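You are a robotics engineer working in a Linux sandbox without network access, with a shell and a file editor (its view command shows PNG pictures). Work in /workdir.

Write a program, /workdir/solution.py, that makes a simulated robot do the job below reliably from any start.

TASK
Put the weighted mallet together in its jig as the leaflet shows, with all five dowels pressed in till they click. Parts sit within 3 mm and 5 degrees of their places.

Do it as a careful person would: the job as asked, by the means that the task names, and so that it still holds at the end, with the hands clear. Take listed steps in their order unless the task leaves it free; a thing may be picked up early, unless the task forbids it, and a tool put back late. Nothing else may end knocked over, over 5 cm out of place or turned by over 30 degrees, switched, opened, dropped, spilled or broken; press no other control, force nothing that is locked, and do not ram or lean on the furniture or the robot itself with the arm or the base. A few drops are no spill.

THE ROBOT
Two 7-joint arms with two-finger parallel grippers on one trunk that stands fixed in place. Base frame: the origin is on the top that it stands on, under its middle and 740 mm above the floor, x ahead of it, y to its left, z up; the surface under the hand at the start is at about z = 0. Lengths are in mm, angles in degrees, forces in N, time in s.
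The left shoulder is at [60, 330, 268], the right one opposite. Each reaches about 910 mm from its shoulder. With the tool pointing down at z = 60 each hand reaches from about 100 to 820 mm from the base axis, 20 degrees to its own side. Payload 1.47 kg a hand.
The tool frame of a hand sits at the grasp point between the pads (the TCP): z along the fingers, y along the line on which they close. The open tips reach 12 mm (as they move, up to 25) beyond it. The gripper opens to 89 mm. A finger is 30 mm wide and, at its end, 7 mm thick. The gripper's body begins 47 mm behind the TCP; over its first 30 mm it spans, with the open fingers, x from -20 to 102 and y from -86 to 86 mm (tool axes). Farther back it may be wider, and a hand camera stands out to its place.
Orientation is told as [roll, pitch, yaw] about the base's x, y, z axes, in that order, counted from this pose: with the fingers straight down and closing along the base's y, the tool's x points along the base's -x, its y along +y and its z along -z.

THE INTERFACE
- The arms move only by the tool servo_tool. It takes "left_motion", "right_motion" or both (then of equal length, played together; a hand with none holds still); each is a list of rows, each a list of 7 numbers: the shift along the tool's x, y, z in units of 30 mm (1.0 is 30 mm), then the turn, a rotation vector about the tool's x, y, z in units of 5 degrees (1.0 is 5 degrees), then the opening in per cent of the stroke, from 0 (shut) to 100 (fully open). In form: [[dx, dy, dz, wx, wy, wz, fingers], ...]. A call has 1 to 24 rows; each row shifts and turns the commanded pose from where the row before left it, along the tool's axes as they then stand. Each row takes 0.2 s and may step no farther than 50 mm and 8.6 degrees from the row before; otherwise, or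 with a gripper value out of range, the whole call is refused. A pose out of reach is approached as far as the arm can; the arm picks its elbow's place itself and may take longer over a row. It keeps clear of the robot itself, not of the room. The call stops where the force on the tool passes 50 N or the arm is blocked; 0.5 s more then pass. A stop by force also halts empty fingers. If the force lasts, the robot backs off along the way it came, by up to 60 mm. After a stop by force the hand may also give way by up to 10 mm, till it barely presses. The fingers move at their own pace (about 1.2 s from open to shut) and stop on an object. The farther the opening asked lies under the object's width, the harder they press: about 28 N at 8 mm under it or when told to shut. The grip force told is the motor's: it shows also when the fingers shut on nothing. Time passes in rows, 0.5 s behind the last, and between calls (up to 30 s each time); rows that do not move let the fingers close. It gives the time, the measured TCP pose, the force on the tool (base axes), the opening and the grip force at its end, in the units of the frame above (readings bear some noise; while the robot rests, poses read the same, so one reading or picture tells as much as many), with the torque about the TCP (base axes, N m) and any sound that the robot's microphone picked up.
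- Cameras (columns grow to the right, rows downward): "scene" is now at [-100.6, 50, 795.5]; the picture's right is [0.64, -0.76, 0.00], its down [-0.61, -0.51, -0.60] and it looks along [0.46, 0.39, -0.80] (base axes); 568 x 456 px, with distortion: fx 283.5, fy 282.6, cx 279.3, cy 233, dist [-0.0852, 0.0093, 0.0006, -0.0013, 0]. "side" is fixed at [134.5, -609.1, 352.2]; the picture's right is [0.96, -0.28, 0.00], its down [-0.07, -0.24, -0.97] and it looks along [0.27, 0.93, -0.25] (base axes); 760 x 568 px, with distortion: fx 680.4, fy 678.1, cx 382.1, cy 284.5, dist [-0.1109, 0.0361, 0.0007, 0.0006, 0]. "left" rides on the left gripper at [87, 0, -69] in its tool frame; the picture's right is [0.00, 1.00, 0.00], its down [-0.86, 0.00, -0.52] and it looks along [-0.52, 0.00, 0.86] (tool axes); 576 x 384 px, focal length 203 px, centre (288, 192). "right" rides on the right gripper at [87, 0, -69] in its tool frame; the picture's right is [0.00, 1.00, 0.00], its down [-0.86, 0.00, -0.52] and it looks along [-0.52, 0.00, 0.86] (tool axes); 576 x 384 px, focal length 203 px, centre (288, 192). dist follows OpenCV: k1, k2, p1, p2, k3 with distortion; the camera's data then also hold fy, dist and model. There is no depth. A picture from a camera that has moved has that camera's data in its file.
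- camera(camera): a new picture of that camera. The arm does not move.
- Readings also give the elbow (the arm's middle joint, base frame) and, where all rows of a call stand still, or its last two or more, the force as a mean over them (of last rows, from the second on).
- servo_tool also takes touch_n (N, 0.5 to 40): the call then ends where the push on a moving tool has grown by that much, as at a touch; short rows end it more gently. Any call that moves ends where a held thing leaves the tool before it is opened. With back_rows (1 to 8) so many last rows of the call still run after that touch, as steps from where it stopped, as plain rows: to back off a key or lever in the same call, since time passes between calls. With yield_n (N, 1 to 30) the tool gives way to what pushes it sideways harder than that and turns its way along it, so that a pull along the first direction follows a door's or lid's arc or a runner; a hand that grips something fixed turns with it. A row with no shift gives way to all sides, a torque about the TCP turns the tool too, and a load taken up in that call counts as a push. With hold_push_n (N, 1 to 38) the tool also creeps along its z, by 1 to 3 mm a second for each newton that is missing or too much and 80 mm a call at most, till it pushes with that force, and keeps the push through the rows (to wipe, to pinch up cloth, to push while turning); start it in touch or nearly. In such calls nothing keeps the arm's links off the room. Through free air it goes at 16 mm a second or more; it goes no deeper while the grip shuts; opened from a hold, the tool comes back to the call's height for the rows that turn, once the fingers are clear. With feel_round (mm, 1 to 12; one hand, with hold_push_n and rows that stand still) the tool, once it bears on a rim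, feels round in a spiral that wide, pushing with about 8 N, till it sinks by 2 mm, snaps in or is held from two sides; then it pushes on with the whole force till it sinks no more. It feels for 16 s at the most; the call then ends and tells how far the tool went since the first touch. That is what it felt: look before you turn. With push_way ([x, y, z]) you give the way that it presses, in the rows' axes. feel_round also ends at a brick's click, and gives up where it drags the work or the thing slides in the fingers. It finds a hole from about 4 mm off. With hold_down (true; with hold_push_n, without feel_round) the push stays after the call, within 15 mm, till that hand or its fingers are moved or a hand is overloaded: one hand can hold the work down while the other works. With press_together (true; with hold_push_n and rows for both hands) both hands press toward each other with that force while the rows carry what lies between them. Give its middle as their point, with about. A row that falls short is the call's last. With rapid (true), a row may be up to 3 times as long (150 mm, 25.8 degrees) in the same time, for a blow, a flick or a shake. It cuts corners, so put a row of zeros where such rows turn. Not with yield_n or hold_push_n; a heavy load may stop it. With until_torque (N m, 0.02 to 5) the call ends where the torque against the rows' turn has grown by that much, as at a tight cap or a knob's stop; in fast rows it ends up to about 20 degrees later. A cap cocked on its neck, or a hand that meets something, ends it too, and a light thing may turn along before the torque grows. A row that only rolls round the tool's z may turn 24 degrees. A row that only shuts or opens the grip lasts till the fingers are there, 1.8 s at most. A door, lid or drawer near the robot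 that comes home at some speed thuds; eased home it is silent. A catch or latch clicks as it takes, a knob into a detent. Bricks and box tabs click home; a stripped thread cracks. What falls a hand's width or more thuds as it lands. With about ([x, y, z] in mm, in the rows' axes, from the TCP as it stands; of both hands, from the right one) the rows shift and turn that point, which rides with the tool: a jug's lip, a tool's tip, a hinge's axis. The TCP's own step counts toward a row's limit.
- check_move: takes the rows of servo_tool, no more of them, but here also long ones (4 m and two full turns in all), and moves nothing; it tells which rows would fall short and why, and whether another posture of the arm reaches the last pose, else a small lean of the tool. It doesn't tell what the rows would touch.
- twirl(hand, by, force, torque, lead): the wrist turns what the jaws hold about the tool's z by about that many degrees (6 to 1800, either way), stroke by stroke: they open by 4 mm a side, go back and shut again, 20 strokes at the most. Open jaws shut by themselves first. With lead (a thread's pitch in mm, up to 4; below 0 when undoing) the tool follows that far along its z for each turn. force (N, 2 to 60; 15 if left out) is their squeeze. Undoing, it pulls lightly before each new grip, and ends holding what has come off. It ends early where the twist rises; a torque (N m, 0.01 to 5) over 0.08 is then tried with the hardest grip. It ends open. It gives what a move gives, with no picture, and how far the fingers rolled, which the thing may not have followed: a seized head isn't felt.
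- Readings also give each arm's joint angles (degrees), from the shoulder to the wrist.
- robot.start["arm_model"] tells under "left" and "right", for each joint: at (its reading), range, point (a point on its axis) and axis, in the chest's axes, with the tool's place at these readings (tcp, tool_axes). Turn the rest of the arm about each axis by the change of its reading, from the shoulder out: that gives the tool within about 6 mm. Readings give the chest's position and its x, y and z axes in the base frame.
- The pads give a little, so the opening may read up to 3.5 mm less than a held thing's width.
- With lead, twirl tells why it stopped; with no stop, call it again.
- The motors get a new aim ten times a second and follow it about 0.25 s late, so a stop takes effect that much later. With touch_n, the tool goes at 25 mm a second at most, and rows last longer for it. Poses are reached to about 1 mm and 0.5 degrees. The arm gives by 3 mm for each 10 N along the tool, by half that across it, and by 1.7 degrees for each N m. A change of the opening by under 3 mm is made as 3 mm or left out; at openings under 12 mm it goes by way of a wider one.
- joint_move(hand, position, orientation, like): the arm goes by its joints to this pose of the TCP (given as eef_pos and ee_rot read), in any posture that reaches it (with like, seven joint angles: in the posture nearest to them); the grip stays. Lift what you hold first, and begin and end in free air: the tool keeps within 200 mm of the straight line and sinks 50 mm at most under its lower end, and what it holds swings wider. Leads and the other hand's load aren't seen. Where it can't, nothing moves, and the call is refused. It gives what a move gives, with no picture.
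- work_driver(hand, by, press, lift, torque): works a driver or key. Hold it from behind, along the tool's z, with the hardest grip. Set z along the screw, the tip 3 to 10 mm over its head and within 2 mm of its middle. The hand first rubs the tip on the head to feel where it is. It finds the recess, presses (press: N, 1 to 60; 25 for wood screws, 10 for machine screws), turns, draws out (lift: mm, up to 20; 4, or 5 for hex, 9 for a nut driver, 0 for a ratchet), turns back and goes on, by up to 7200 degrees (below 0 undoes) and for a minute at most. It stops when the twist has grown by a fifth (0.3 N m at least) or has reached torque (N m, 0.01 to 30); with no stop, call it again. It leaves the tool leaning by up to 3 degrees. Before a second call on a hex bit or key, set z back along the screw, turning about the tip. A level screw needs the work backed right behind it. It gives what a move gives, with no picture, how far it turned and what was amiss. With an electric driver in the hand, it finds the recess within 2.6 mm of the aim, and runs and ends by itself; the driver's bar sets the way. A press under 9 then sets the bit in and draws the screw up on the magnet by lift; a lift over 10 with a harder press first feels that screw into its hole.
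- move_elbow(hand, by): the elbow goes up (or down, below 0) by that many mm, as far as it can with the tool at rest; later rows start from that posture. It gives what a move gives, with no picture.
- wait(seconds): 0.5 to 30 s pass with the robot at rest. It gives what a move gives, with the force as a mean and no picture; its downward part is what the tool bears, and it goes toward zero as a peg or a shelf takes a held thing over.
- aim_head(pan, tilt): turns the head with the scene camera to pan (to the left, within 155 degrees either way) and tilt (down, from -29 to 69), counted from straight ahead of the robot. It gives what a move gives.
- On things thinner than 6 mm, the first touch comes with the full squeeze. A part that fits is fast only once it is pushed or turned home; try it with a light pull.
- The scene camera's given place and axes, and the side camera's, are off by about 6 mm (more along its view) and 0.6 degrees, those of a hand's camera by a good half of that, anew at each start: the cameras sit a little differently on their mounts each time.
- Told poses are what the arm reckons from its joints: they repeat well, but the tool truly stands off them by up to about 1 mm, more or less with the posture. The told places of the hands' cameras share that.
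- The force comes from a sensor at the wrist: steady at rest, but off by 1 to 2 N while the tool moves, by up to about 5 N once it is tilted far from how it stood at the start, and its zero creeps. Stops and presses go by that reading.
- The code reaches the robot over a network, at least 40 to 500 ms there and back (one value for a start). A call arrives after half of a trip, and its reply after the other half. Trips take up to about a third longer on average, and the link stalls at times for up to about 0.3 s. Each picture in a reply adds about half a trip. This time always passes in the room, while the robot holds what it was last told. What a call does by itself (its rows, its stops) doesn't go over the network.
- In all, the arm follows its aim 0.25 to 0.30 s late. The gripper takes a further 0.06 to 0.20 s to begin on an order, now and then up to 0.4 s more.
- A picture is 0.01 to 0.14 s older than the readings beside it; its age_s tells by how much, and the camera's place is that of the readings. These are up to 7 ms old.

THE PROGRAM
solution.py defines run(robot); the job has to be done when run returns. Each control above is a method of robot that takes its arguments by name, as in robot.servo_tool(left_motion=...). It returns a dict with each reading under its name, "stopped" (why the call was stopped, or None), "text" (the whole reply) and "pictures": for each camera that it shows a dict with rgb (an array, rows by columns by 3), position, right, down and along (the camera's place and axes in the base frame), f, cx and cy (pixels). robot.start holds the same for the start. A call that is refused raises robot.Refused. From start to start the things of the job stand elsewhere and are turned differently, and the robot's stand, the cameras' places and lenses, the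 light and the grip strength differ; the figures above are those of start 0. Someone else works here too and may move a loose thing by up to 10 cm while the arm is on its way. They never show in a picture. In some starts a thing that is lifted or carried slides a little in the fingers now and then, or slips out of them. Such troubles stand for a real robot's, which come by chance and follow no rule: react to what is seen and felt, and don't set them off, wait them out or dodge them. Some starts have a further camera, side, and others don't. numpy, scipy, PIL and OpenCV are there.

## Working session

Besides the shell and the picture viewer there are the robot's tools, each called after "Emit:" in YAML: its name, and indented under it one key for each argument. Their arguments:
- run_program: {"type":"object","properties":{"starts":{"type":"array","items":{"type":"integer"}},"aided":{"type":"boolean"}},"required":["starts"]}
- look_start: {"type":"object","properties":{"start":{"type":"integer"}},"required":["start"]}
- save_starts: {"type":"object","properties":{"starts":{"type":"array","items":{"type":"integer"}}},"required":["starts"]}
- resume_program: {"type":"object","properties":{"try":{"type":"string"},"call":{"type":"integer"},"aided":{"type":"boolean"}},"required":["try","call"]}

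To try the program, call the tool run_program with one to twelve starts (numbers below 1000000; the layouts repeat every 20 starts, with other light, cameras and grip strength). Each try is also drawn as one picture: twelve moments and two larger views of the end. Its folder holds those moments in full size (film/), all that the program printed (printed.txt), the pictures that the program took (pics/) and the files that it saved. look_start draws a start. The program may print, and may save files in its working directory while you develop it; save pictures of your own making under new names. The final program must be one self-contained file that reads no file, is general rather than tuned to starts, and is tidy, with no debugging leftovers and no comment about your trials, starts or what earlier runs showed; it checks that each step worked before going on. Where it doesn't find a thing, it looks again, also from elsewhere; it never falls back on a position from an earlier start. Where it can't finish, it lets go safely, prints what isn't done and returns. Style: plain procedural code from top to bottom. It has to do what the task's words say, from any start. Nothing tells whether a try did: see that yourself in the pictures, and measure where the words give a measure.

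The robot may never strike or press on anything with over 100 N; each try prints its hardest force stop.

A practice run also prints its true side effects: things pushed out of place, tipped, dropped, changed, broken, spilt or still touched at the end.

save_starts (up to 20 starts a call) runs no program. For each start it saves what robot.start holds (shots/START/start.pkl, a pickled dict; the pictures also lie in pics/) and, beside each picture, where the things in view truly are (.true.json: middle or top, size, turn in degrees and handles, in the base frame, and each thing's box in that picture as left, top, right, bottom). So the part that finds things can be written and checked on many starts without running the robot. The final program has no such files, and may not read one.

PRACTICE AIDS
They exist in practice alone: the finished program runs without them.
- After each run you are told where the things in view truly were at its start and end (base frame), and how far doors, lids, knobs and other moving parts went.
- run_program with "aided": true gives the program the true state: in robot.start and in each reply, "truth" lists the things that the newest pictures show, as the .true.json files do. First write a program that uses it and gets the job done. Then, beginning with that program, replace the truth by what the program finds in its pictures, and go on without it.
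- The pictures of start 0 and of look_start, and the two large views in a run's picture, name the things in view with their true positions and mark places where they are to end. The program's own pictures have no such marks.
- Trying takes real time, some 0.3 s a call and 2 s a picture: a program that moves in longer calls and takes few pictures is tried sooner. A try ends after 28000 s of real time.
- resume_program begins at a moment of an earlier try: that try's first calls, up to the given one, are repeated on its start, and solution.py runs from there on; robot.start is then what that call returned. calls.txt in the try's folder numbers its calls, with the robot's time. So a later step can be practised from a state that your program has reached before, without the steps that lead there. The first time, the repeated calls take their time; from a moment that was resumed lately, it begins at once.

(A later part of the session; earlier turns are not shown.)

Emit:
run_program:
  starts: [4000,4001,4002,4003,4004,4005,4006,4007,4008,4009]

```text
start 4000: the program ran to its end; ended at 872 s after 488 calls; force stops 0; side effects: none; picture: runs/046_start4000/film.png
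truly, at the start (base frame, mm): marked cheek middle [168.0, 526.0, 9.0], turned 22.0 degrees; mallet handle middle [319.0, 396.0, 11.0], turned -91.0 degrees; red cheek middle [543.0, 465.0, 9.0], turned -174.0 degrees; core block middle [228.0, 48.0, 11.0], turned -129.0 degrees; brass weight middle [168.0, 139.0, 11.0], turned -4.0 degrees; core block middle [334.0, -29.0, 11.0], turned 80.0 degrees; brass weight middle [517.0, 70.0, 11.0], turned 36.0 degrees; dowel middle [308.0, 112.0, 31.0], turned -90.0 degrees; dowel middle [344.0, 68.0, 31.0], turned -90.0 degrees; dowel middle [380.0, 112.0, 31.0], turned -90.0 degrees; dowel middle [416.0, 68.0, 31.0], turned -90.0 degrees; dowel middle [452.0, 112.0, 31.0], turned -90.0 degrees; leaflet middle [669.0, 187.0, 133.0], turned -92.0 degrees; vice screw middle [376.0, -151.0, 18.0], turned -89.0 degrees; vice screw middle [376.0, -221.0, 18.0], turned -91.0 degrees; vice screw middle [376.0, -286.0, 18.0], turned -88.0 degrees
truly, at the end (base frame, mm): marked cheek middle [466.0, 250.0, 17.0], turned 90.0 degrees; mallet handle middle [371.0, 250.0, 37.0], turned -90.0 degrees; red cheek middle [465.0, 250.0, 57.0], turned -90.0 degrees; core block middle [466.0, 291.0, 37.0], turned -90.0 degrees; brass weight middle [466.0, 290.0, 37.0], turned -6.0 degrees; core block middle [466.0, 209.0, 37.0], turned 90.0 degrees; brass weight middle [465.0, 209.0, 37.0], turned 32.0 degrees; dowel middle [446.0, 291.0, 39.0], turned -89.0 degrees; dowel middle [446.0, 209.0, 39.0], turned -83.0 degrees; dowel middle [466.0, 250.0, 39.0], turned -84.0 degrees; dowel middle [485.0, 291.0, 39.0], turned -86.0 degrees; dowel middle [485.0, 209.0, 39.0], turned -87.0 degrees; leaflet middle [669.0, 187.0, 133.0],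 turned -92.0 degrees; vice screw middle [376.0, -286.0, 18.0], turned -88.0 degrees; vice screw middle [376.0, -221.0, 18.0], turned -91.0 degrees; padauk socket knob middle [365.0, -632.0, 17.0], turned -68.0 degrees
Trying again, as the fingers did not get down to the handle.
The mallet is put together.

start 4001: the program ran to its end; ended at 908 s after 472 calls; force stops 0; side effects: none; picture: runs/046_start4001/film.png
truly, at the start (base frame, mm): marked cheek middle [256.0, 422.0, 9.0], turned -132.0 degrees; mallet handle middle [348.0, 282.0, 11.0], turned -91.0 degrees; red cheek middle [411.0, 411.0, 9.0], turned -54.0 degrees; core block middle [209.0, -153.0, 11.0], turned -171.0 degrees; brass weight middle [369.0, -91.0, 11.0], turned 90.0 degrees; core block middle [233.0, 0.0, 11.0], turned 3.0 degrees; brass weight middle [366.0, -155.0, 11.0], turned 89.0 degrees; dowel middle [308.0, 12.0, 31.0], turned -90.0 degrees; dowel middle [344.0, -32.0, 31.0], turned -90.0 degrees; dowel middle [380.0, 12.0, 31.0], turned -90.0 degrees; dowel middle [416.0, -32.0, 31.0], turned -90.0 degrees; dowel middle [452.0, 12.0, 31.0], turned -90.0 degrees; leaflet middle [669.0, 73.0, 133.0], turned -87.0 degrees; vice screw middle [376.0, -251.0, 18.0], turned -89.0 degrees; vice screw middle [376.0, -321.0, 18.0], turned -91.0 degrees; vice screw middle [376.0, -386.0, 18.0], turned -88.0 degrees
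truly, at the end (base frame, mm): marked cheek middle [465.0, 150.0, 17.0], turned -90.0 degrees; mallet handle middle [371.0, 150.0, 37.0], turned -90.0 degrees; red cheek middle [465.0, 150.0, 57.0], turned 90.0 degrees; core block middle [466.0, 191.0, 37.0], turned -90.0 degrees; brass weight middle [466.0, 108.0, 37.0], turned 89.0 degrees; core block middle [465.0, 108.0, 37.0], turned 90.0 degrees; brass weight middle [466.0, 192.0, 37.0], turned 87.0 degrees; dowel middle [446.0, 191.0, 40.0], turned -90.0 degrees; dowel middle [446.0, 109.0, 39.0], turned -90.0 degrees; dowel middle [465.0, 150.0, 39.0], turned -90.0 degrees; dowel middle [485.0, 191.0, 39.0], turned -88.0 degrees; dowel middle [484.0, 109.0, 38.0], turned -83.0 degrees; leaflet middle [669.0, 73.0, 133.0], turned -87.0 degrees; vice screw middle [376.0, -386.0, 18.0], turned -88.0 degrees; vice screw middle [376.0, -321.0, 18.0], turned -91.0 degrees; vice screw middle [376.0, -251.0, 18.0], turned -89.0 degrees
The mallet is put together.

start 4002: the program ran to its end; ended at 808 s after 450 calls; force stops 0; side effects: none; picture: runs/046_start4002/film.png
truly, at the start (base frame, mm): marked cheek middle [121.0, 613.0, 9.0], turned -130.0 degrees; mallet handle middle [261.0, 489.0, 11.0], turned -85.0 degrees; red cheek middle [396.0, 596.0, 9.0], turned 153.0 degrees; core block middle [264.0, 105.0, 11.0], turned -23.0 degrees; brass weight middle [223.0, 196.0, 11.0], turned 105.0 degrees; core block middle [458.0, 67.0, 11.0], turned 140.0 degrees; brass weight middle [501.0, 252.0, 11.0], turned 93.0 degrees; dowel middle [308.0, 212.0, 31.0], turned -90.0 degrees; dowel middle [344.0, 168.0, 31.0], turned -90.0 degrees; dowel middle [380.0, 212.0, 31.0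], turned -90.0 degrees; dowel middle [416.0, 168.0, 31.0], turned -90.0 degrees; dowel middle [452.0, 212.0, 31.0], turned -90.0 degrees; vice screw middle [376.0, -51.0, 18.0], turned -89.0 degrees; vice screw middle [376.0, -121.0, 18.0], turned -91.0 degrees; vice screw middle [376.0, -186.0, 18.0], turned -88.0 degrees; leaflet middle [663.0, 420.0, 133.0], turned -94.0 degrees
truly, at the end (base frame, mm): marked cheek middle [466.0, 351.0, 17.0], turned -90.0 degrees; mallet handle middle [372.0, 351.0, 37.0], turned -90.0 degrees; red cheek middle [466.0, 351.0, 57.0], turned -90.0 degrees; core block middle [465.0, 391.0, 37.0], turned 90.0 degrees; brass weight middle [465.0, 392.0, 37.0], turned 98.0 degrees; core block middle [466.0, 309.0, 37.0], turned -90.0 degrees; brass weight middle [467.0, 309.0, 37.0], turned -174.0 degrees; dowel middle [446.0, 392.0, 39.0], turned -90.0 degrees; dowel middle [446.0, 309.0, 39.0], turned -90.0 degrees; dowel middle [466.0, 351.0, 38.0], turned -82.0 degrees; dowel middle [485.0, 392.0, 40.0], turned -80.0 degrees; dowel middle [485.0, 309.0, 39.0], turned -86.0 degrees; leaflet middle [663.0, 420.0, 133.0], turned -94.0 degrees; padauk socket knob middle [365.0, -532.0, 17.0], turned -68.0 degrees; vice screw middle [376.0, -186.0, 18.0], turned -88.0 degrees; walnut socket knob middle [365.0, -668.0, 17.0], turned -79.0 degrees
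The mallet is put together.

start 4003: the program ran to its end; ended at 756 s after 492 calls; force stops 0; side effects: none; picture: runs/046_start4003/film.png
truly, at the start (base frame, mm): marked cheek middle [136.0, 576.0, 9.0], turned 6.0 degrees; mallet handle middle [374.0, 549.0, 11.0], turned -93.0 degrees; red cheek middle [321.0, 681.0, 9.0], turned -101.0 degrees; core block middle [278.0, 67.0, 11.0], turned -166.0 degrees; brass weight middle [169.0, 205.0, 11.0], turned 49.0 degrees; core block middle [464.0, 273.0, 11.0], turned 68.0 degrees; brass weight middle [443.0, 99.0, 11.0], turned -22.0 degrees; dowel middle [258.0, 262.0, 31.0], turned -90.0 degrees; dowel middle [294.0, 218.0, 31.0], turned -90.0 degrees; dowel middle [330.0, 262.0, 31.0], turned -90.0 degrees; dowel middle [366.0, 218.0, 31.0], turned -90.0 degrees; dowel middle [402.0, 262.0, 31.0], turned -90.0 degrees; vice screw middle [326.0, -1.0, 18.0], turned -89.0 degrees; vice screw middle [326.0, -71.0, 18.0], turned -91.0 degrees; vice screw middle [326.0, -136.0, 18.0], turned -88.0 degrees; leaflet middle [620.0, 422.0, 133.0], turned -90.0 degrees
truly, at the end (base frame, mm): marked cheek middle [415.0, 400.0, 17.0], turned 90.0 degrees; mallet handle middle [320.0, 401.0, 37.0], turned -90.0 degrees; red cheek middle [415.0, 400.0, 57.0], turned 90.0 degrees; core block middle [415.0, 441.0, 37.0], turned -90.0 degrees; brass weight middle [415.0, 441.0, 37.0], turned 59.0 degrees; core block middle [415.0, 359.0, 37.0], turned -90.0 degrees; brass weight middle [416.0, 359.0, 37.0], turned -21.0 degrees; dowel middle [395.0, 441.0, 39.0], turned -89.0 degrees; dowel middle [396.0, 359.0, 39.0], turned -89.0 degrees; dowel middle [415.0, 400.0, 38.0],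 turned -83.0 degrees; dowel middle [434.0, 441.0, 39.0], turned -90.0 degrees; dowel middle [435.0, 360.0, 38.0], turned -86.0 degrees; leaflet middle [620.0, 422.0, 133.0], turned -90.0 degrees; padauk socket knob middle [315.0, -482.0, 17.0], turned -68.0 degrees; walnut socket knob middle [315.0, -618.0, 17.0], turned -79.0 degrees; leaflet middle [624.0, -310.0, 133.0], turned -90.0 degrees
Trying again, as the fingers did not close on the weight.
The mallet is put together.

start 4004: the program ran to its end; ended at 925 s after 508 calls; force stops 0; side effects: none; picture: runs/046_start4004/film.png
truly, at the start (base frame, mm): marked cheek middle [287.0, 393.0, 9.0], turned -144.0 degrees; mallet handle middle [347.0, 280.0, 11.0], turned -86.0 degrees; red cheek middle [442.0, 397.0, 9.0], turned -131.0 degrees; core block middle [246.0, -87.0, 11.0], turned 91.0 degrees; brass weight middle [80.0, -61.0, 11.0], turned 179.0 degrees; core block middle [520.0, -141.0, 11.0], turned -114.0 degrees; brass weight middle [165.0, -65.0, 11.0], turned 107.0 degrees; dowel middle [308.0, 12.0, 31.0], turned -90.0 degrees; dowel middle [344.0, -32.0, 31.0], turned -90.0 degrees; dowel middle [380.0, 12.0, 31.0], turned -90.0 degrees; dowel middle [416.0, -32.0, 31.0], turned -90.0 degrees; dowel middle [452.0, 12.0, 31.0], turned -90.0 degrees; leaflet middle [656.0, 133.0, 133.0], turned -92.0 degrees; vice screw middle [376.0, -251.0, 18.0], turned -89.0 degrees; vice screw middle [376.0, -321.0, 18.0], turned -91.0 degrees; vice screw middle [376.0, -386.0, 18.0], turned -88.0 degrees
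truly, at the end (base frame, mm): marked cheek middle [464.0, 150.0, 17.0], turned -90.0 degrees; mallet handle middle [370.0, 150.0, 37.0], turned -90.0 degrees; red cheek middle [464.0, 150.0, 57.0], turned -90.0 degrees; core block middle [464.0, 191.0, 37.0], turned -90.0 degrees; brass weight middle [464.0, 191.0, 37.0], turned 178.0 degrees; core block middle [464.0, 110.0, 37.0], turned -90.0 degrees; brass weight middle [464.0, 110.0, 37.0], turned 101.0 degrees; dowel middle [445.0, 191.0, 39.0], turned -88.0 degrees; dowel middle [445.0, 109.0, 38.0], turned -87.0 degrees; dowel middle [464.0, 151.0, 38.0], turned -85.0 degrees; dowel middle [484.0, 191.0, 38.0], turned -90.0 degrees; dowel middle [484.0, 109.0, 39.0], turned -90.0 degrees; leaflet middle [656.0, 133.0, 133.0], turned -92.0 degrees; vice screw middle [376.0, -386.0, 18.0], turned -88.0 degrees; vice screw middle [376.0, -321.0, 18.0], turned -91.0 degrees; vice screw middle [376.0, -251.0, 18.0], turned -89.0 degrees
Trying again, as the fingers did not get down to the marked cheek.
Trying again, as the red cheek slipped out of the fingers.
The mallet is put together.

start 4005: the program ran to its end; ended at 918 s after 519 calls; force stops 0; side effects: none; picture: runs/046_start4005/film.png
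truly, at the start (base frame, mm): marked cheek middle [213.0, 362.0, 9.0], turned -54.0 degrees; mallet handle middle [329.0, 242.0, 11.0], turned -93.0 degrees; red cheek middle [449.0, 376.0, 9.0], turned -90.0 degrees; core block middle [97.0, -188.0, 11.0], turned 160.0 degrees; brass weight middle [461.0, -37.0, 11.0], turned 1.0 degrees; core block middle [538.0, -185.0, 11.0], turned -159.0 degrees; brass weight middle [437.0, -109.0, 11.0], turned -121.0 degrees; dowel middle [258.0, -38.0, 31.0], turned -90.0 degrees; dowel middle [294.0, -82.0, 31.0], turned -90.0 degrees; dowel middle [330.0, -38.0, 31.0], turned -90.0 degrees; dowel middle [366.0, -82.0, 31.0], turned -90.0 degrees; dowel middle [402.0, -38.0, 31.0], turned -90.0 degrees; leaflet middle [601.0, 84.0, 133.0], turned -93.0 degrees; vice screw middle [326.0, -301.0, 18.0], turned -89.0 degrees; vice screw middle [326.0, -371.0, 18.0], turned -91.0 degrees; vice screw middle [326.0, -436.0, 18.0], turned -88.0 degrees
truly, at the end (base frame, mm): marked cheek middle [415.0, 100.0, 17.0], turned 90.0 degrees; mallet handle middle [320.0, 100.0, 37.0], turned -90.0 degrees; red cheek middle [415.0, 99.0, 57.0], turned 90.0 degrees; core block middle [414.0, 141.0, 37.0], turned 90.0 degrees; brass weight middle [416.0, 58.0, 37.0], turned -43.0 degrees; core block middle [415.0, 58.0, 37.0], turned 90.0 degrees; brass weight middle [414.0, 141.0, 37.0], turned -100.0 degrees; dowel middle [395.0, 141.0, 39.0], turned -83.0 degrees; dowel middle [396.0, 58.0, 38.0], turned -88.0 degrees; dowel middle [415.0, 100.0, 39.0], turned -90.0 degrees; dowel middle [434.0, 141.0, 39.0], turned -90.0 degrees; dowel middle [435.0, 59.0, 40.0], turned -84.0 degrees; leaflet middle [601.0, 84.0, 133.0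], turned -93.0 degrees; vice screw middle [326.0, -436.0, 18.0], turned -88.0 degrees; vice screw middle [326.0, -371.0, 18.0], turned -91.0 degrees; vice screw middle [326.0, -301.0, 18.0], turned -89.0 degrees
Trying again, as the fingers did not get down to the marked cheek.
The mallet is put together.

start 4006: the program ran to its end; ended at 790 s after 464 calls; force stops 0; side effects: none; picture: runs/046_start4006/film.png
truly, at the start (base frame, mm): marked cheek middle [193.0, 530.0, 9.0], turned 15.0 degrees; mallet handle middle [182.0, 254.0, 11.0], turned 0.0 degrees; red cheek middle [368.0, 561.0, 9.0], turned 12.0 degrees; core block middle [324.0, 72.0, 11.0], turned 101.0 degrees; brass weight middle [247.0, 67.0, 11.0], turned -114.0 degrees; core block middle [437.0, 51.0, 11.0], turned -131.0 degrees; brass weight middle [238.0, 247.0, 11.0], turned 61.0 degrees; dowel middle [308.0, 212.0, 31.0], turned -90.0 degrees; dowel middle [344.0, 168.0, 31.0], turned -90.0 degrees; dowel middle [380.0, 212.0, 31.0], turned -90.0 degrees; dowel middle [416.0, 168.0, 31.0], turned -90.0 degrees; dowel middle [452.0, 212.0, 31.0], turned -90.0 degrees; vice screw middle [376.0, -51.0, 18.0], turned -89.0 degrees; vice screw middle [376.0, -121.0, 18.0], turned -91.0 degrees; vice screw middle [376.0, -186.0, 18.0], turned -88.0 degrees; leaflet middle [639.0, 285.0, 133.0], turned -93.0 degrees
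truly, at the end (base frame, mm): marked cheek middle [466.0, 350.0, 17.0], turned 90.0 degrees; mallet handle middle [371.0, 350.0, 37.0], turned -90.0 degrees; red cheek middle [466.0, 350.0, 57.0], turned 91.0 degrees; core block middle [465.0, 392.0, 37.0], turned -90.0 degrees; brass weight middle [466.0, 309.0, 37.0], turned -125.0 degrees; core block middle [466.0, 309.0, 37.0], turned -89.0 degrees; brass weight middle [466.0, 391.0, 37.0], turned 145.0 degrees; dowel middle [446.0, 391.0, 39.0], turned -87.0 degrees; dowel middle [446.0, 309.0, 39.0], turned -86.0 degrees; dowel middle [465.0, 350.0, 39.0], turned -88.0 degrees; dowel middle [485.0, 392.0, 39.0], turned -78.0 degrees; dowel middle [485.0, 309.0, 39.0], turned -81.0 degrees; leaflet middle [639.0, 285.0, 133.0], turned -93.0 degrees; padauk socket knob middle [365.0, -532.0, 17.0], turned -68.0 degrees; vice screw middle [376.0, -186.0, 18.0], turned -88.0 degrees; walnut socket knob middle [365.0, -668.0, 17.0], turned -79.0 degrees
The mallet is put together.

start 4007: the program ran to its end; ended at 808 s after 489 calls; force stops 0; side effects: none; picture: runs/046_start4007/film.png
truly, at the start (base frame, mm): marked cheek middle [137.0, 528.0, 9.0], turned -58.0 degrees; mallet handle middle [411.0, 512.0, 11.0], turned -98.0 degrees; red cheek middle [400.0, 635.0, 9.0], turned -125.0 degrees; core block middle [181.0, 236.0, 11.0], turned 92.0 degrees; brass weight middle [501.0, 210.0, 11.0], turned -10.0 degrees; core block middle [292.0, 100.0, 11.0], turned 126.0 degrees; brass weight middle [182.0, 36.0, 11.0], turned -40.0 degrees; dowel middle [308.0, 212.0, 31.0], turned -90.0 degrees; dowel middle [344.0, 168.0, 31.0], turned -90.0 degrees; dowel middle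 [380.0, 212.0, 31.0], turned -90.0 degrees; dowel middle [416.0, 168.0, 31.0], turned -90.0 degrees; dowel middle [452.0, 212.0, 31.0], turned -90.0 degrees; vice screw middle [376.0, -51.0, 18.0], turned -89.0 degrees; vice screw middle [376.0, -121.0, 18.0], turned -91.0 degrees; vice screw middle [376.0, -186.0, 18.0], turned -88.0 degrees; leaflet middle [672.0, 414.0, 133.0], turned -88.0 degrees
truly, at the end (base frame, mm): marked cheek middle [464.0, 350.0, 17.0], turned 90.0 degrees; mallet handle middle [370.0, 349.0, 37.0], turned -90.0 degrees; red cheek middle [464.0, 350.0, 57.0], turned -89.0 degrees; core block middle [464.0, 390.0, 37.0], turned -90.0 degrees; brass weight middle [464.0, 308.0, 37.0], turned -12.0 degrees; core block middle [464.0, 308.0, 37.0], turned -90.0 degrees; brass weight middle [464.0, 391.0, 37.0], turned -36.0 degrees; dowel middle [444.0, 390.0, 39.0], turned -84.0 degrees; dowel middle [445.0, 308.0, 39.0], turned -88.0 degrees; dowel middle [464.0, 349.0, 39.0], turned -86.0 degrees; dowel middle [483.0, 391.0, 39.0], turned -86.0 degrees; dowel middle [484.0, 309.0, 39.0], turned -84.0 degrees; leaflet middle [672.0, 414.0, 133.0], turned -88.0 degrees; padauk socket knob middle [365.0, -532.0, 17.0], turned -68.0 degrees; vice screw middle [376.0, -186.0, 18.0], turned -88.0 degrees; walnut socket knob middle [365.0, -668.0, 17.0], turned -79.0 degrees
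The mallet is put together.

start 4008: the program ran to its end; ended at 733 s after 468 calls; force stops 0; side effects: none; picture: runs/046_start4008/film.png
truly, at the start (base frame, mm): marked cheek middle [162.0, 474.0, 9.0], turned 44.0 degrees; mallet handle middle [391.0, 413.0, 11.0], turned -94.0 degrees; red cheek middle [435.0, 518.0, 9.0], turned 26.0 degrees; core block middle [162.0, 73.0, 11.0], turned 90.0 degrees; brass weight middle [327.0, -30.0, 11.0], turned -71.0 degrees; core block middle [572.0, 50.0, 11.0], turned 132.0 degrees; brass weight middle [500.0, 106.0, 11.0], turned 62.0 degrees; dowel middle [308.0, 112.0, 31.0], turned -90.0 degrees; dowel middle [344.0, 68.0, 31.0], turned -90.0 degrees; dowel middle [380.0, 112.0, 31.0], turned -90.0 degrees; dowel middle [416.0, 68.0, 31.0], turned -90.0 degrees; dowel middle [452.0, 112.0, 31.0], turned -90.0 degrees; leaflet middle [655.0, 333.0, 133.0], turned -94.0 degrees; vice screw middle [376.0, -151.0, 18.0], turned -89.0 degrees; vice screw middle [376.0, -221.0, 18.0], turned -91.0 degrees
truly, at the end (base frame, mm): marked cheek middle [465.0, 251.0, 17.0], turned 90.0 degrees; mallet handle middle [371.0, 251.0, 37.0], turned -90.0 degrees; red cheek middle [465.0, 251.0, 57.0], turned 90.0 degrees; core block middle [465.0, 292.0, 37.0], turned -90.0 degrees; brass weight middle [466.0, 292.0, 37.0], turned -76.0 degrees; core block middle [466.0, 209.0, 37.0], turned -90.0 degrees; brass weight middle [466.0, 209.0, 37.0], turned 53.0 degrees; dowel middle [446.0, 291.0, 39.0], turned -80.0 degrees; dowel middle [446.0, 209.0, 39.0], turned -82.0 degrees; dowel middle [465.0, 251.0, 39.0], turned -86.0 degrees; dowel middle [485.0, 292.0, 39.0], turned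 -90.0 degrees; dowel middle [485.0, 210.0, 38.0], turned -81.0 degrees; leaflet middle [655.0, 333.0, 133.0], turned -94.0 degrees; vice screw middle [376.0, -286.0, 18.0], turned -88.0 degrees; vice screw middle [376.0, -221.0, 18.0], turned -91.0 degrees; padauk socket knob middle [365.0, -632.0, 17.0], turned -68.0 degrees
The mallet is put together.

start 4009: the program ran to its end; ended at 719 s after 461 calls; force stops 0; side effects: none; picture: runs/046_start4009/film.png
truly, at the start (base frame, mm): marked cheek middle [231.0, 488.0, 9.0], turned 155.0 degrees; mallet handle middle [349.0, 384.0, 11.0], turned -87.0 degrees; red cheek middle [491.0, 524.0, 9.0], turned -80.0 degrees; core block middle [318.0, -8.0, 11.0], turned 126.0 degrees; brass weight middle [217.0, -10.0, 11.0], turned -167.0 degrees; core block middle [583.0, -18.0, 11.0], turned -45.0 degrees; brass weight middle [539.0, 61.0, 11.0], turned 36.0 degrees; dowel middle [308.0, 112.0, 31.0], turned -90.0 degrees; dowel middle [344.0, 68.0, 31.0], turned -90.0 degrees; dowel middle [380.0, 112.0, 31.0], turned -90.0 degrees; dowel middle [416.0, 68.0, 31.0], turned -90.0 degrees; dowel middle [452.0, 112.0, 31.0], turned -90.0 degrees; leaflet middle [666.0, 341.0, 133.0], turned -94.0 degrees; vice screw middle [376.0, -151.0, 18.0], turned -89.0 degrees; vice screw middle [376.0, -221.0, 18.0], turned -91.0 degrees
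truly, at the end (base frame, mm): marked cheek middle [465.0, 250.0, 17.0], turned -90.0 degrees; mallet handle middle [371.0, 250.0, 37.0], turned -90.0 degrees; red cheek middle [465.0, 250.0, 57.0], turned 90.0 degrees; core block middle [465.0, 291.0, 37.0], turned -90.0 degrees; brass weight middle [465.0, 291.0, 37.0], turned -173.0 degrees; core block middle [465.0, 209.0, 37.0], turned 90.0 degrees; brass weight middle [466.0, 209.0, 37.0], turned 34.0 degrees; dowel middle [445.0, 291.0, 39.0], turned -80.0 degrees; dowel middle [446.0, 209.0, 39.0], turned -90.0 degrees; dowel middle [465.0, 250.0, 39.0], turned -83.0 degrees; dowel middle [485.0, 291.0, 39.0], turned -81.0 degrees; dowel middle [485.0, 209.0, 38.0], turned -81.0 degrees; leaflet middle [666.0, 341.0, 133.0], turned -94.0 degrees; vice screw middle [376.0, -286.0, 18.0], turned -88.0 degrees; vice screw middle [376.0, -221.0, 18.0], turned -91.0 degrees; padauk socket knob middle [365.0, -632.0, 17.0], turned -68.0 degrees
The mallet is put together.
```

View /workdir/runs/046_start4004/film.png

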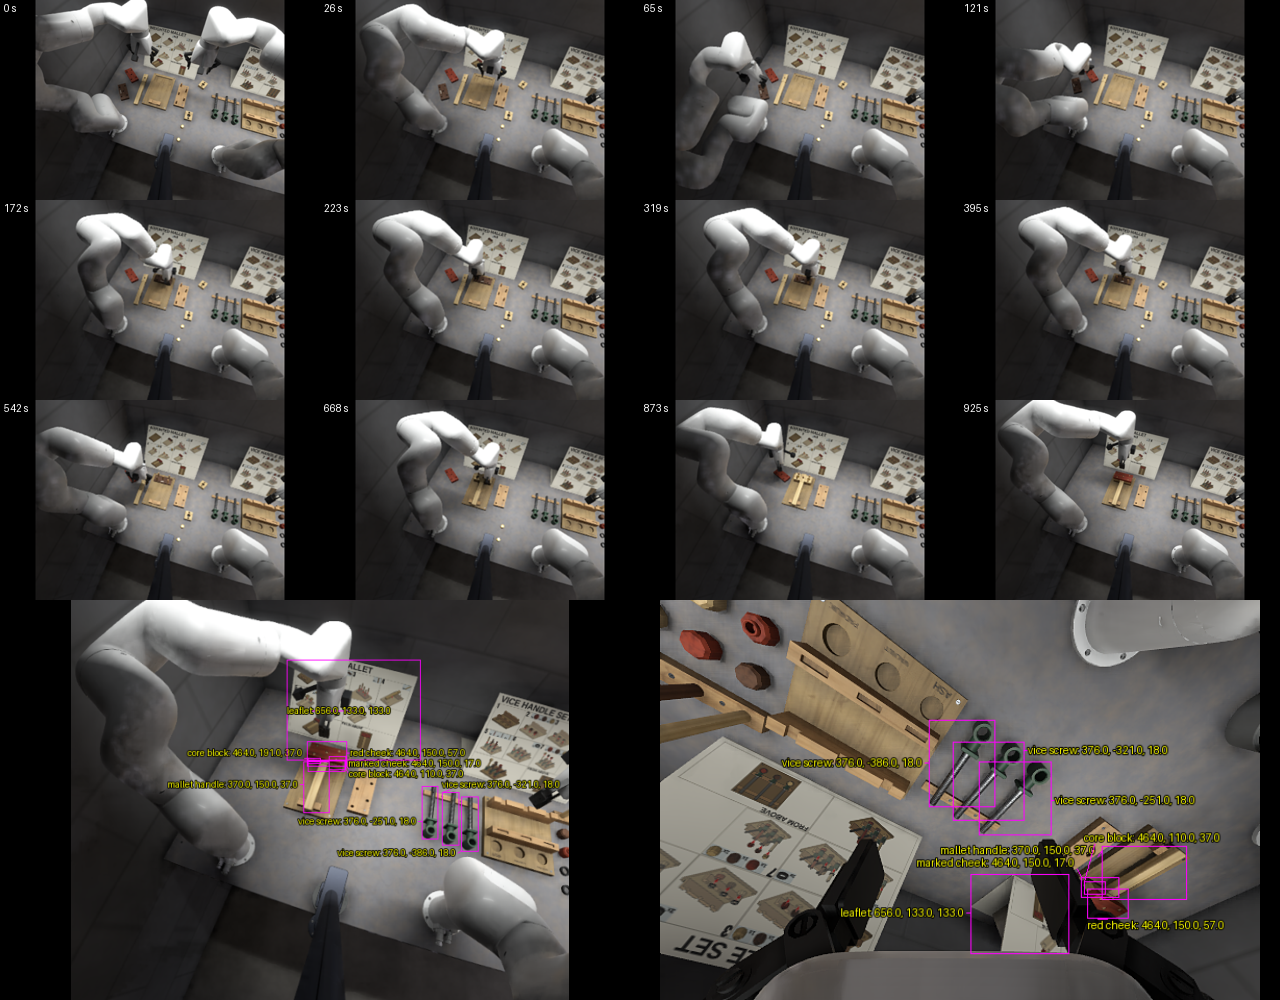

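```bash
cd /workdir && ls runs/046_start4004 && head -30 runs/046_start4004/calls.txt && cat mkres2.py && cat rebuild.py && cat src/x_flip.py && cat src/tail.py
```

```text
calls.txt
film
film.png
pics
printed.txt
solution.py
1 6.3 s joint_move
2 9.1 s joint_move
3 11.9 s joint_move
4 15.1 s joint_move
5 17.9 s joint_move
6 20.8 s joint_move
7 22.1 s wait
8 22.4 s camera
9 25.6 s joint_move
10 26.9 s wait
11 27.2 s camera
12 30.3 s joint_move
13 31.6 s wait
14 31.9 s camera
15 40.8 s joint_move
16 43.7 s joint_move
17 45.0 s wait
18 45.3 s camera
19 47.9 s joint_move
20 49.2 s wait
21 49.5 s camera
22 51.4 s joint_move
23 52.7 s wait
24 53.0 s camera
25 56.8 s joint_move
26 59.2 s joint_move
27 60.5 s wait
28 60.8 s camera
29 62.8 s joint_move
30 64.6 s joint_move
def write_resume():
    def plain(o):
        if isinstance(o,np.ndarray): return {'__a':o.tolist()}
        if isinstance(o,dict): return {k:plain(x) for k,x in o.items()}
        if isinstance(o,(list,tuple)): return [plain(x) for x in o]
        if isinstance(o,np.generic): return o.item()
        return o
    S=plain(dict(things=things,mount=robot_state['mount'],grey=robot_state['grey'],spots=robot_state['spots'],model=load('shots/0/start.pkl')['arm_model']))
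    t=open('mkres.py').read(); t=t[t.index("open('src/x_res.py'"):t.index("print('resume at call'")]
    exec(t,dict(globals(),S=S))
"""views of a clean run, from its pictures"""
exec(open('dev.py').read())
from PIL import Image
def view_of(run,n,gap=88.7,hand='left'):
    j=json.load(open(f'runs/{run}/pics/{n:03d}_{hand}.json')); rgb=np.array(Image.open(f'runs/{run}/pics/{n:03d}_{hand}.png').convert('RGB'))
    cam=np.eye(4); u,_,vt=np.linalg.svd(np.c_[j['right'],j['down'],j['along']]); cam[:3,:3]=u@vt; cam[:3,3]=j['position']
    tool=cam@inverse(NOMINAL_MOUNT)
    robot_state['reading']=dict(robot_state['reading'])
    robot_state['reading'].update({f'{hand}_eef_pos':tool[:3,3],f'{hand}_ee_rot':Rotation.from_matrix((tool@FINGERS_DOWN)[:3,:3]).as_euler('xyz',degrees=True),f'{hand}_finger_gap':gap})
    v=view_from(hand,dict(j,rgb=rgb)); v['rgb']=rgb; v['n']=n
    return v
def rebuild(run,fix,over):
    begin(Mock(load('/workdir/shots/0/start.pkl')))
    far=[view_of(run,0),view_of(run,0,hand='right')]
    views=[view_of(run,n) for n in fix]
    print(find_fixture('jig',views)); align(all_of('jig'),views,5); print(find_fixture('rack',views)); calibrate('left',views,5)
    things.extend(dict(kind='dowel', pose=all_of('rack')[0]['pose'] @ shift(x, y, 4)) for x, y in RACK_HOLES)
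    views+=[view_of(run,n) for n in over]
    find_room(views+far[1:2])
    middle = jig_pose() @ shift(-90, -30)
    for kind in LOOSE_PARTS:
        score, pose = best_of(finds_on(kind, with_known_edges(views), middle, 430))
        things.append(dict(kind=kind, pose=pose, lost=False, unseen=False,failed=[],refused=[],doubted=[])); robot_state['spots'].append(middle_of(things[-1]) * (1, 1, 0))
        print(round(score,2),tell(things[-1]))
    robot_state['first views'] = with_known_edges(views)

def jm(like, note=''):
    like = np.array(like, float); pose = forward('left', like)[0]
    angles = Rotation.from_matrix((pose @ FINGERS_DOWN)[:3, :3]).as_euler('xyz', degrees=True)
    t0 = robot_state['reading']['time_s']; j0 = joints_of('left')
    try:
        s = _call('joint_move', hand='left', position=pose[:3, 3].tolist(), orientation=angles.tolist(), like=like.tolist())
        robot_state['aim']['left'] = pose
        print('  OK ', note, r1(j0, 0), '->', r1(like, 0), 'got', r1(joints_of('left'), 0), 'pos', r1(pose[:3, 3], 0), 'tilt %.0f' % angle_between(pose[:3, 2], (0, 0, -1)), 'dt %.1f' % (robot_state['reading']['time_s'] - t0), s)
        return True
    except Refusal as e:
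        print('  REF', note, r1(j0, 0), '->', r1(like, 0), 'pos', r1(pose[:3, 3], 0), 'tilt %.0f' % angle_between(pose[:3, 2], (0, 0, -1)))
        return False
def series():
    A = [-17, -23, 33, 140, -106, -16, -115]
    for B in ([-13, -17, 17, 136, -53, 13, -62], [-13, -17, 17, 136, -53, 25, -62], [-17, -23, 33, 140, -106, 16, -115], [-17, -23, 33, 140, -106, 2, -115]):
        jm([0, -20, 0, 140, -50, -20, -50]); jm(A); jm(B, '***')
    print(' gates')
    for a, b in (([20, -20, 0, 150, 0, 30, 0], [20, -20, 0, 150, -160, -30, -160]), ([20, -20, 0, 150, 0, 30, 0], [20, -20, 0, 150, 160, -30, 160]), ([20, -20, 0, 145, 0, 45, 0], [20, -20, 0, 145, 160, -45, 160])):
        jm(a); jm(b, 'flip'); jm(a, 'back')
    print(' steps')
    for j in ([20, -20, 0, 150, 0, 30, 0], [20, -20, 0, 150, 80, 15, 80], [20, -20, 0, 150, 80, -15, 80], [20, -20, 0, 150, 160, -30, 160], [20, -20, 0, 150, 80, -15, 80], [20, -20, 0, 150, 80, 15, 80], [20, -20, 0, 150, 0, 30, 0]):
        jm(j)
def run(robot):
    begin(robot); survey()
    part = max(all_of('block'), key=lambda t: middle_of(t)[0])
    site = site_at(jig_pose() @ shift(-110, 0, 16), range(0, 360, 45))
    for _ in range(3):
        try:
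            free_hands()
            if part.get('lost'): seek(part, site)
            plan, view = line_up_over(part, site)
            pick_up(part, plan, view)
            jm([20, -20, 0, 150, 0, 30, 0])
            print('LOADED'); series()
            print(' tilts')
            for j6 in (20, 10, 0, -10, -20, -30, -40):
                jm([20, -20, 0, 150, 0, j6, 0])
            return
        except Trouble as t: print(t)


# ======== dev only
import pickle, copy, time as _time
DEV = dict(n=0, t0=_time.time())
TRUE_NAMES = {'marked cheek': ('marked cheek', -90), 'red cheek': ('red cheek', -90), 'handle': ('mallet handle', 90), 'block': ('core block', 90), 'weight': ('brass weight', 0), 'dowel': ('dowel', 0)}
def r1(v, n=1): return np.round(np.asarray(v, float), n).tolist()
def desc(t):
    m = middle_of(t); s = f"{t['kind']} {r1(m)} yaw {heading_of(t['pose'][:3, 0]):.1f} tilt {tilt_of(t['pose']):.1f}"
    tr = DEV.get('truth')
    if tr and t['kind'] in TRUE_NAMES:
        name, d = TRUE_NAMES[t['kind']]
        c = [i for i in tr if i['name'] == name]
        if c:
            i = min(c, key=lambda i: np.linalg.norm(m - i['centre']))
            s += f" | err {r1(m - i['centre'])}" + ('' if is_round(t) else f" dyaw {(heading_of(t['pose'][:3, 0]) - i['yaw'] - d + 90) % 180 - 90:.1f}") + f" ttilt {i['tilt']}"
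    return s
def now(): return f"[{robot_state['reading'].get('time_s', 0):.0f}s]"
def wrap(name, after=None, before=None):
    f = globals()[name]
    def g(*a, **k):
        if before: before(*a, **k)
        r = f(*a, **k)
        if after: after(r, *a, **k)
        return r
    globals()[name] = g
def dev_look(hand):
    call('wait', seconds=0.5)
    r = robot_state['robot'].camera(camera=hand)
    DEV['truth'] = r.get('truth'); DEV['n'] += 1
    pic = r['pictures'][hand]
    import inspect as _i
    tag = [f.function for f in _i.stack()[1:6] if f.function not in ('g', '<listcomp>')][:3]
    load = load_of(hand)
    pickle.dump(dict(pic=pic, hand=hand, reading={k: v for k, v in robot_state['reading'].items() if k not in ('pictures', 'text', 'truth')}, things=copy.deepcopy(things), held=None if not load else ([i for i, t in enumerate(things) if t is load['thing']][0], load['grip'], load['width']), mount=robot_state['mount'], grey=robot_state['grey'], truth=DEV['truth'], tag=tag), open(f"v{DEV['n']:03d}.pkl", 'wb'))
    print(f"    look {DEV['n']} {tag[0]} {now()}")
    return view_from(hand, pic)
look = dev_look
def after_call(r, control, **k):
    h = k.get('hand') or ('right' if 'right_motion' in k else 'left'); R = robot_state['reading']
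    if control == 'joint_move':
        dj = np.abs(joints_of(h) - k['like']).max()
        if dj > 6 or r or abs(k['like'][4]) > 60: print(f"    jm {h} {r1(k['position'], 0)} like {r1(k['like'], 0)} got {r1(joints_of(h), 0)} {r}")
    elif control == 'servo_tool' and (r or R.get('heard') or DEV.get('loud')):
        print(f"    servo {r1(reading(h, 'eef_pos'))} aim {r1(robot_state['aim'][h][:3, 3])} F {r1(reading(h, 'contact_force'))} gap {gap_of(h)} {R.get('heard', '')} {'FEEL ' if 'feel_round' in k else ''}{(r or '').split(';')[0][:70]}")
wrap('call', after_call)
_call = call
def call(control, **k):
    try: return _call(control, **k)
    except Refusal as e:
        print('    REFUSED', e, r1(joints_of(k.get('hand', 'left')), 0), '->', r1(k.get('like', 0), 0), r1(k.get('position', 0), 0)); raise
def after_survey(r):
    print('survey', now(), 'mount', r1((inverse(NOMINAL_MOUNT) @ robot_state['mount']['left'])[:3, 3]), r1(turn_between(NOMINAL_MOUNT, robot_state['mount']['left']), 2))
    for t in things[3:]:
        if t['kind'] != 'dowel': print('  ', desc(t) if 'hue' in KINDS[t['kind']] and not t.get('fixed') else (t['kind'], r1(t['pose'][:3, 3]), round(heading_of(t['pose'][:3, 0]), 2)), 'LOST' if t.get('lost') else '')
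wrap('survey', after_survey)
_best_of = best_of
def best_of(finds):
    DEV['scores'] = r1(sorted([f[0] for f in finds], reverse=True)[:3], 2)
    if not robot_state['calibrated'] or len(all_of('weight')) < 2: print('   scores', DEV['scores'])
    return _best_of(finds)
wrap('do_step', before=lambda steps: print('STEP', steps[0][:3], now(), f"real {_time.time() - DEV['t0']:.0f}"))
wrap('confirm', lambda r, part, view: print('  confirm', r, DEV['scores'], desc(part)))
def before_pick(part, plan, view):
    g = inverse(part['pose']) @ plan['tool']
    print(f"  pick {plan['hand']} {'final' if plan['site']['final'] else 'spare ' + str(r1(plan['site']['frame'][:3, 3], 0))} head {heading_of(plan['tool'][:3, 0]):.0f} tilt {angle_between(plan['tool'][:3, 2], (0, 0, -1)):.0f} w {plan['width']}+{plan['spare']} tcp {r1(g[:3, 3])}")
wrap('pick_up', before=before_pick)
def before_grip(view): DEV['g'] = load_of(view['hand'])['grip']
def after_grip(r, view):
    l = load_of(view['hand']); m = KINDS[l['thing']['kind']]['middle']
    print(f"  grip {r:.2f} d {r1(carried(l['grip'], m) - carried(DEV['g'], m))} rot {r1(DEV['g'][:3, :3] @ turn_between(DEV['g'], l['grip']))} reg {r1(view['tool'][:3, 3] - tool_of(view['hand'])[:3, 3])}", desc(l['thing']))
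wrap('measure_grip', after_grip, before_grip)
wrap('lower_into', lambda r, hand, site: print(f"  lowered {r} height {height_over(load_of(hand)['thing'], site):.1f} (release {site['release']}, entry {site['entry']})"))
def before_push(*a): DEV['loud'] = DEV.get('push loud')
def after_push(r, hand, lowest, force, rest): DEV['loud'] = False; print(f"  pushed to {force} N: tcp z {tool_of(hand)[2, 3]:.1f} clicks {robot_state['clicks']}")
wrap('push_down', after_push, before_push)
wrap('press', lambda r, part, site, force: print(f'  pressed {force}: felt {r:.1f}'))
_score_of = score_of
def score_of(thing, views):
    s = _score_of(thing, views); DEV.setdefault('all', []).append(s); return s
def before_inspect(*a): DEV['all'] = []
wrap('inspect', lambda r, part, site, known: print('  inspect', round(height_over(part, site), 1), r1(DEV['all'], 2), 'off', r1(middle_of(part) - carried(pose_at(site, 0), KINDS[part['kind']]['middle'])), desc(part)), before_inspect)
wrap('finds_anyhow', lambda r, part, views, centre, reach, sites: [print(f'  anyhow {reach} {s:.2f} ({len(views)} views)', desc(dict(kind=part['kind'], pose=p))) for s, p in r])
def before_seek(part, site):
    print('  seek', desc(part), now()); DEV['seeks'] = DEV.get('seeks', 0) + 1
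    if DEV['seeks'] > 1: raise SystemExit('dev cap')
def after_seek(r, part, site): print('  seek found', desc(part)); DEV['seeks'] = 0
wrap('seek', after_seek, before_seek)
_print = print
def print(*a, **k):
    with open('log.txt', 'a') as f: _print(*a, file=f)
    if str(a[0]).startswith(('Trying', 'Giving', 'The ', 'END', 'STOP', 'FAILED')): _print(*a, **k)
    if str(a[0]).startswith('Trying again'):
        DEV['troubles'] = DEV.get('troubles', 0) + 1
        if DEV['troubles'] > 16: raise SystemExit('dev cap')
_run = run
def run(robot):
    try:
        _run(robot)
    except SystemExit as e:
        print('STOP', e)
    finally:
        print('END', now(), f"real {_time.time() - DEV['t0']:.0f}", 'looks', DEV['n'])
wrap('drag', before=lambda part, plan, view: print(f"  pick DRAG way {r1(carried(plan['motion'], middle_of(part)) - middle_of(part), 0)} twist {heading_of(plan['motion'][:3, 0]):.0f} head {heading_of(plan['tool'][:3, 0]):.0f}", desc(part)))
def before_next(*a): DEV['tn'] = _time.process_time()
def after_next(r, *a):
    if _time.process_time() - DEV['tn'] > 5: print(f"  planning took {_time.process_time() - DEV['tn']:.0f}")
wrap('next_move', after_next, before_next)
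wrap('centre_on', lambda r, hand, line: print('  centred', r1(tool_of(hand)[:2, 3] - line)), lambda hand, line: print('  centring', r1(tool_of(hand)[:2, 3] - line)))
wrap('find_fixture', lambda r, kind, views: print(f'  fixture {kind} {r:.2f}', DEV['scores']))
```

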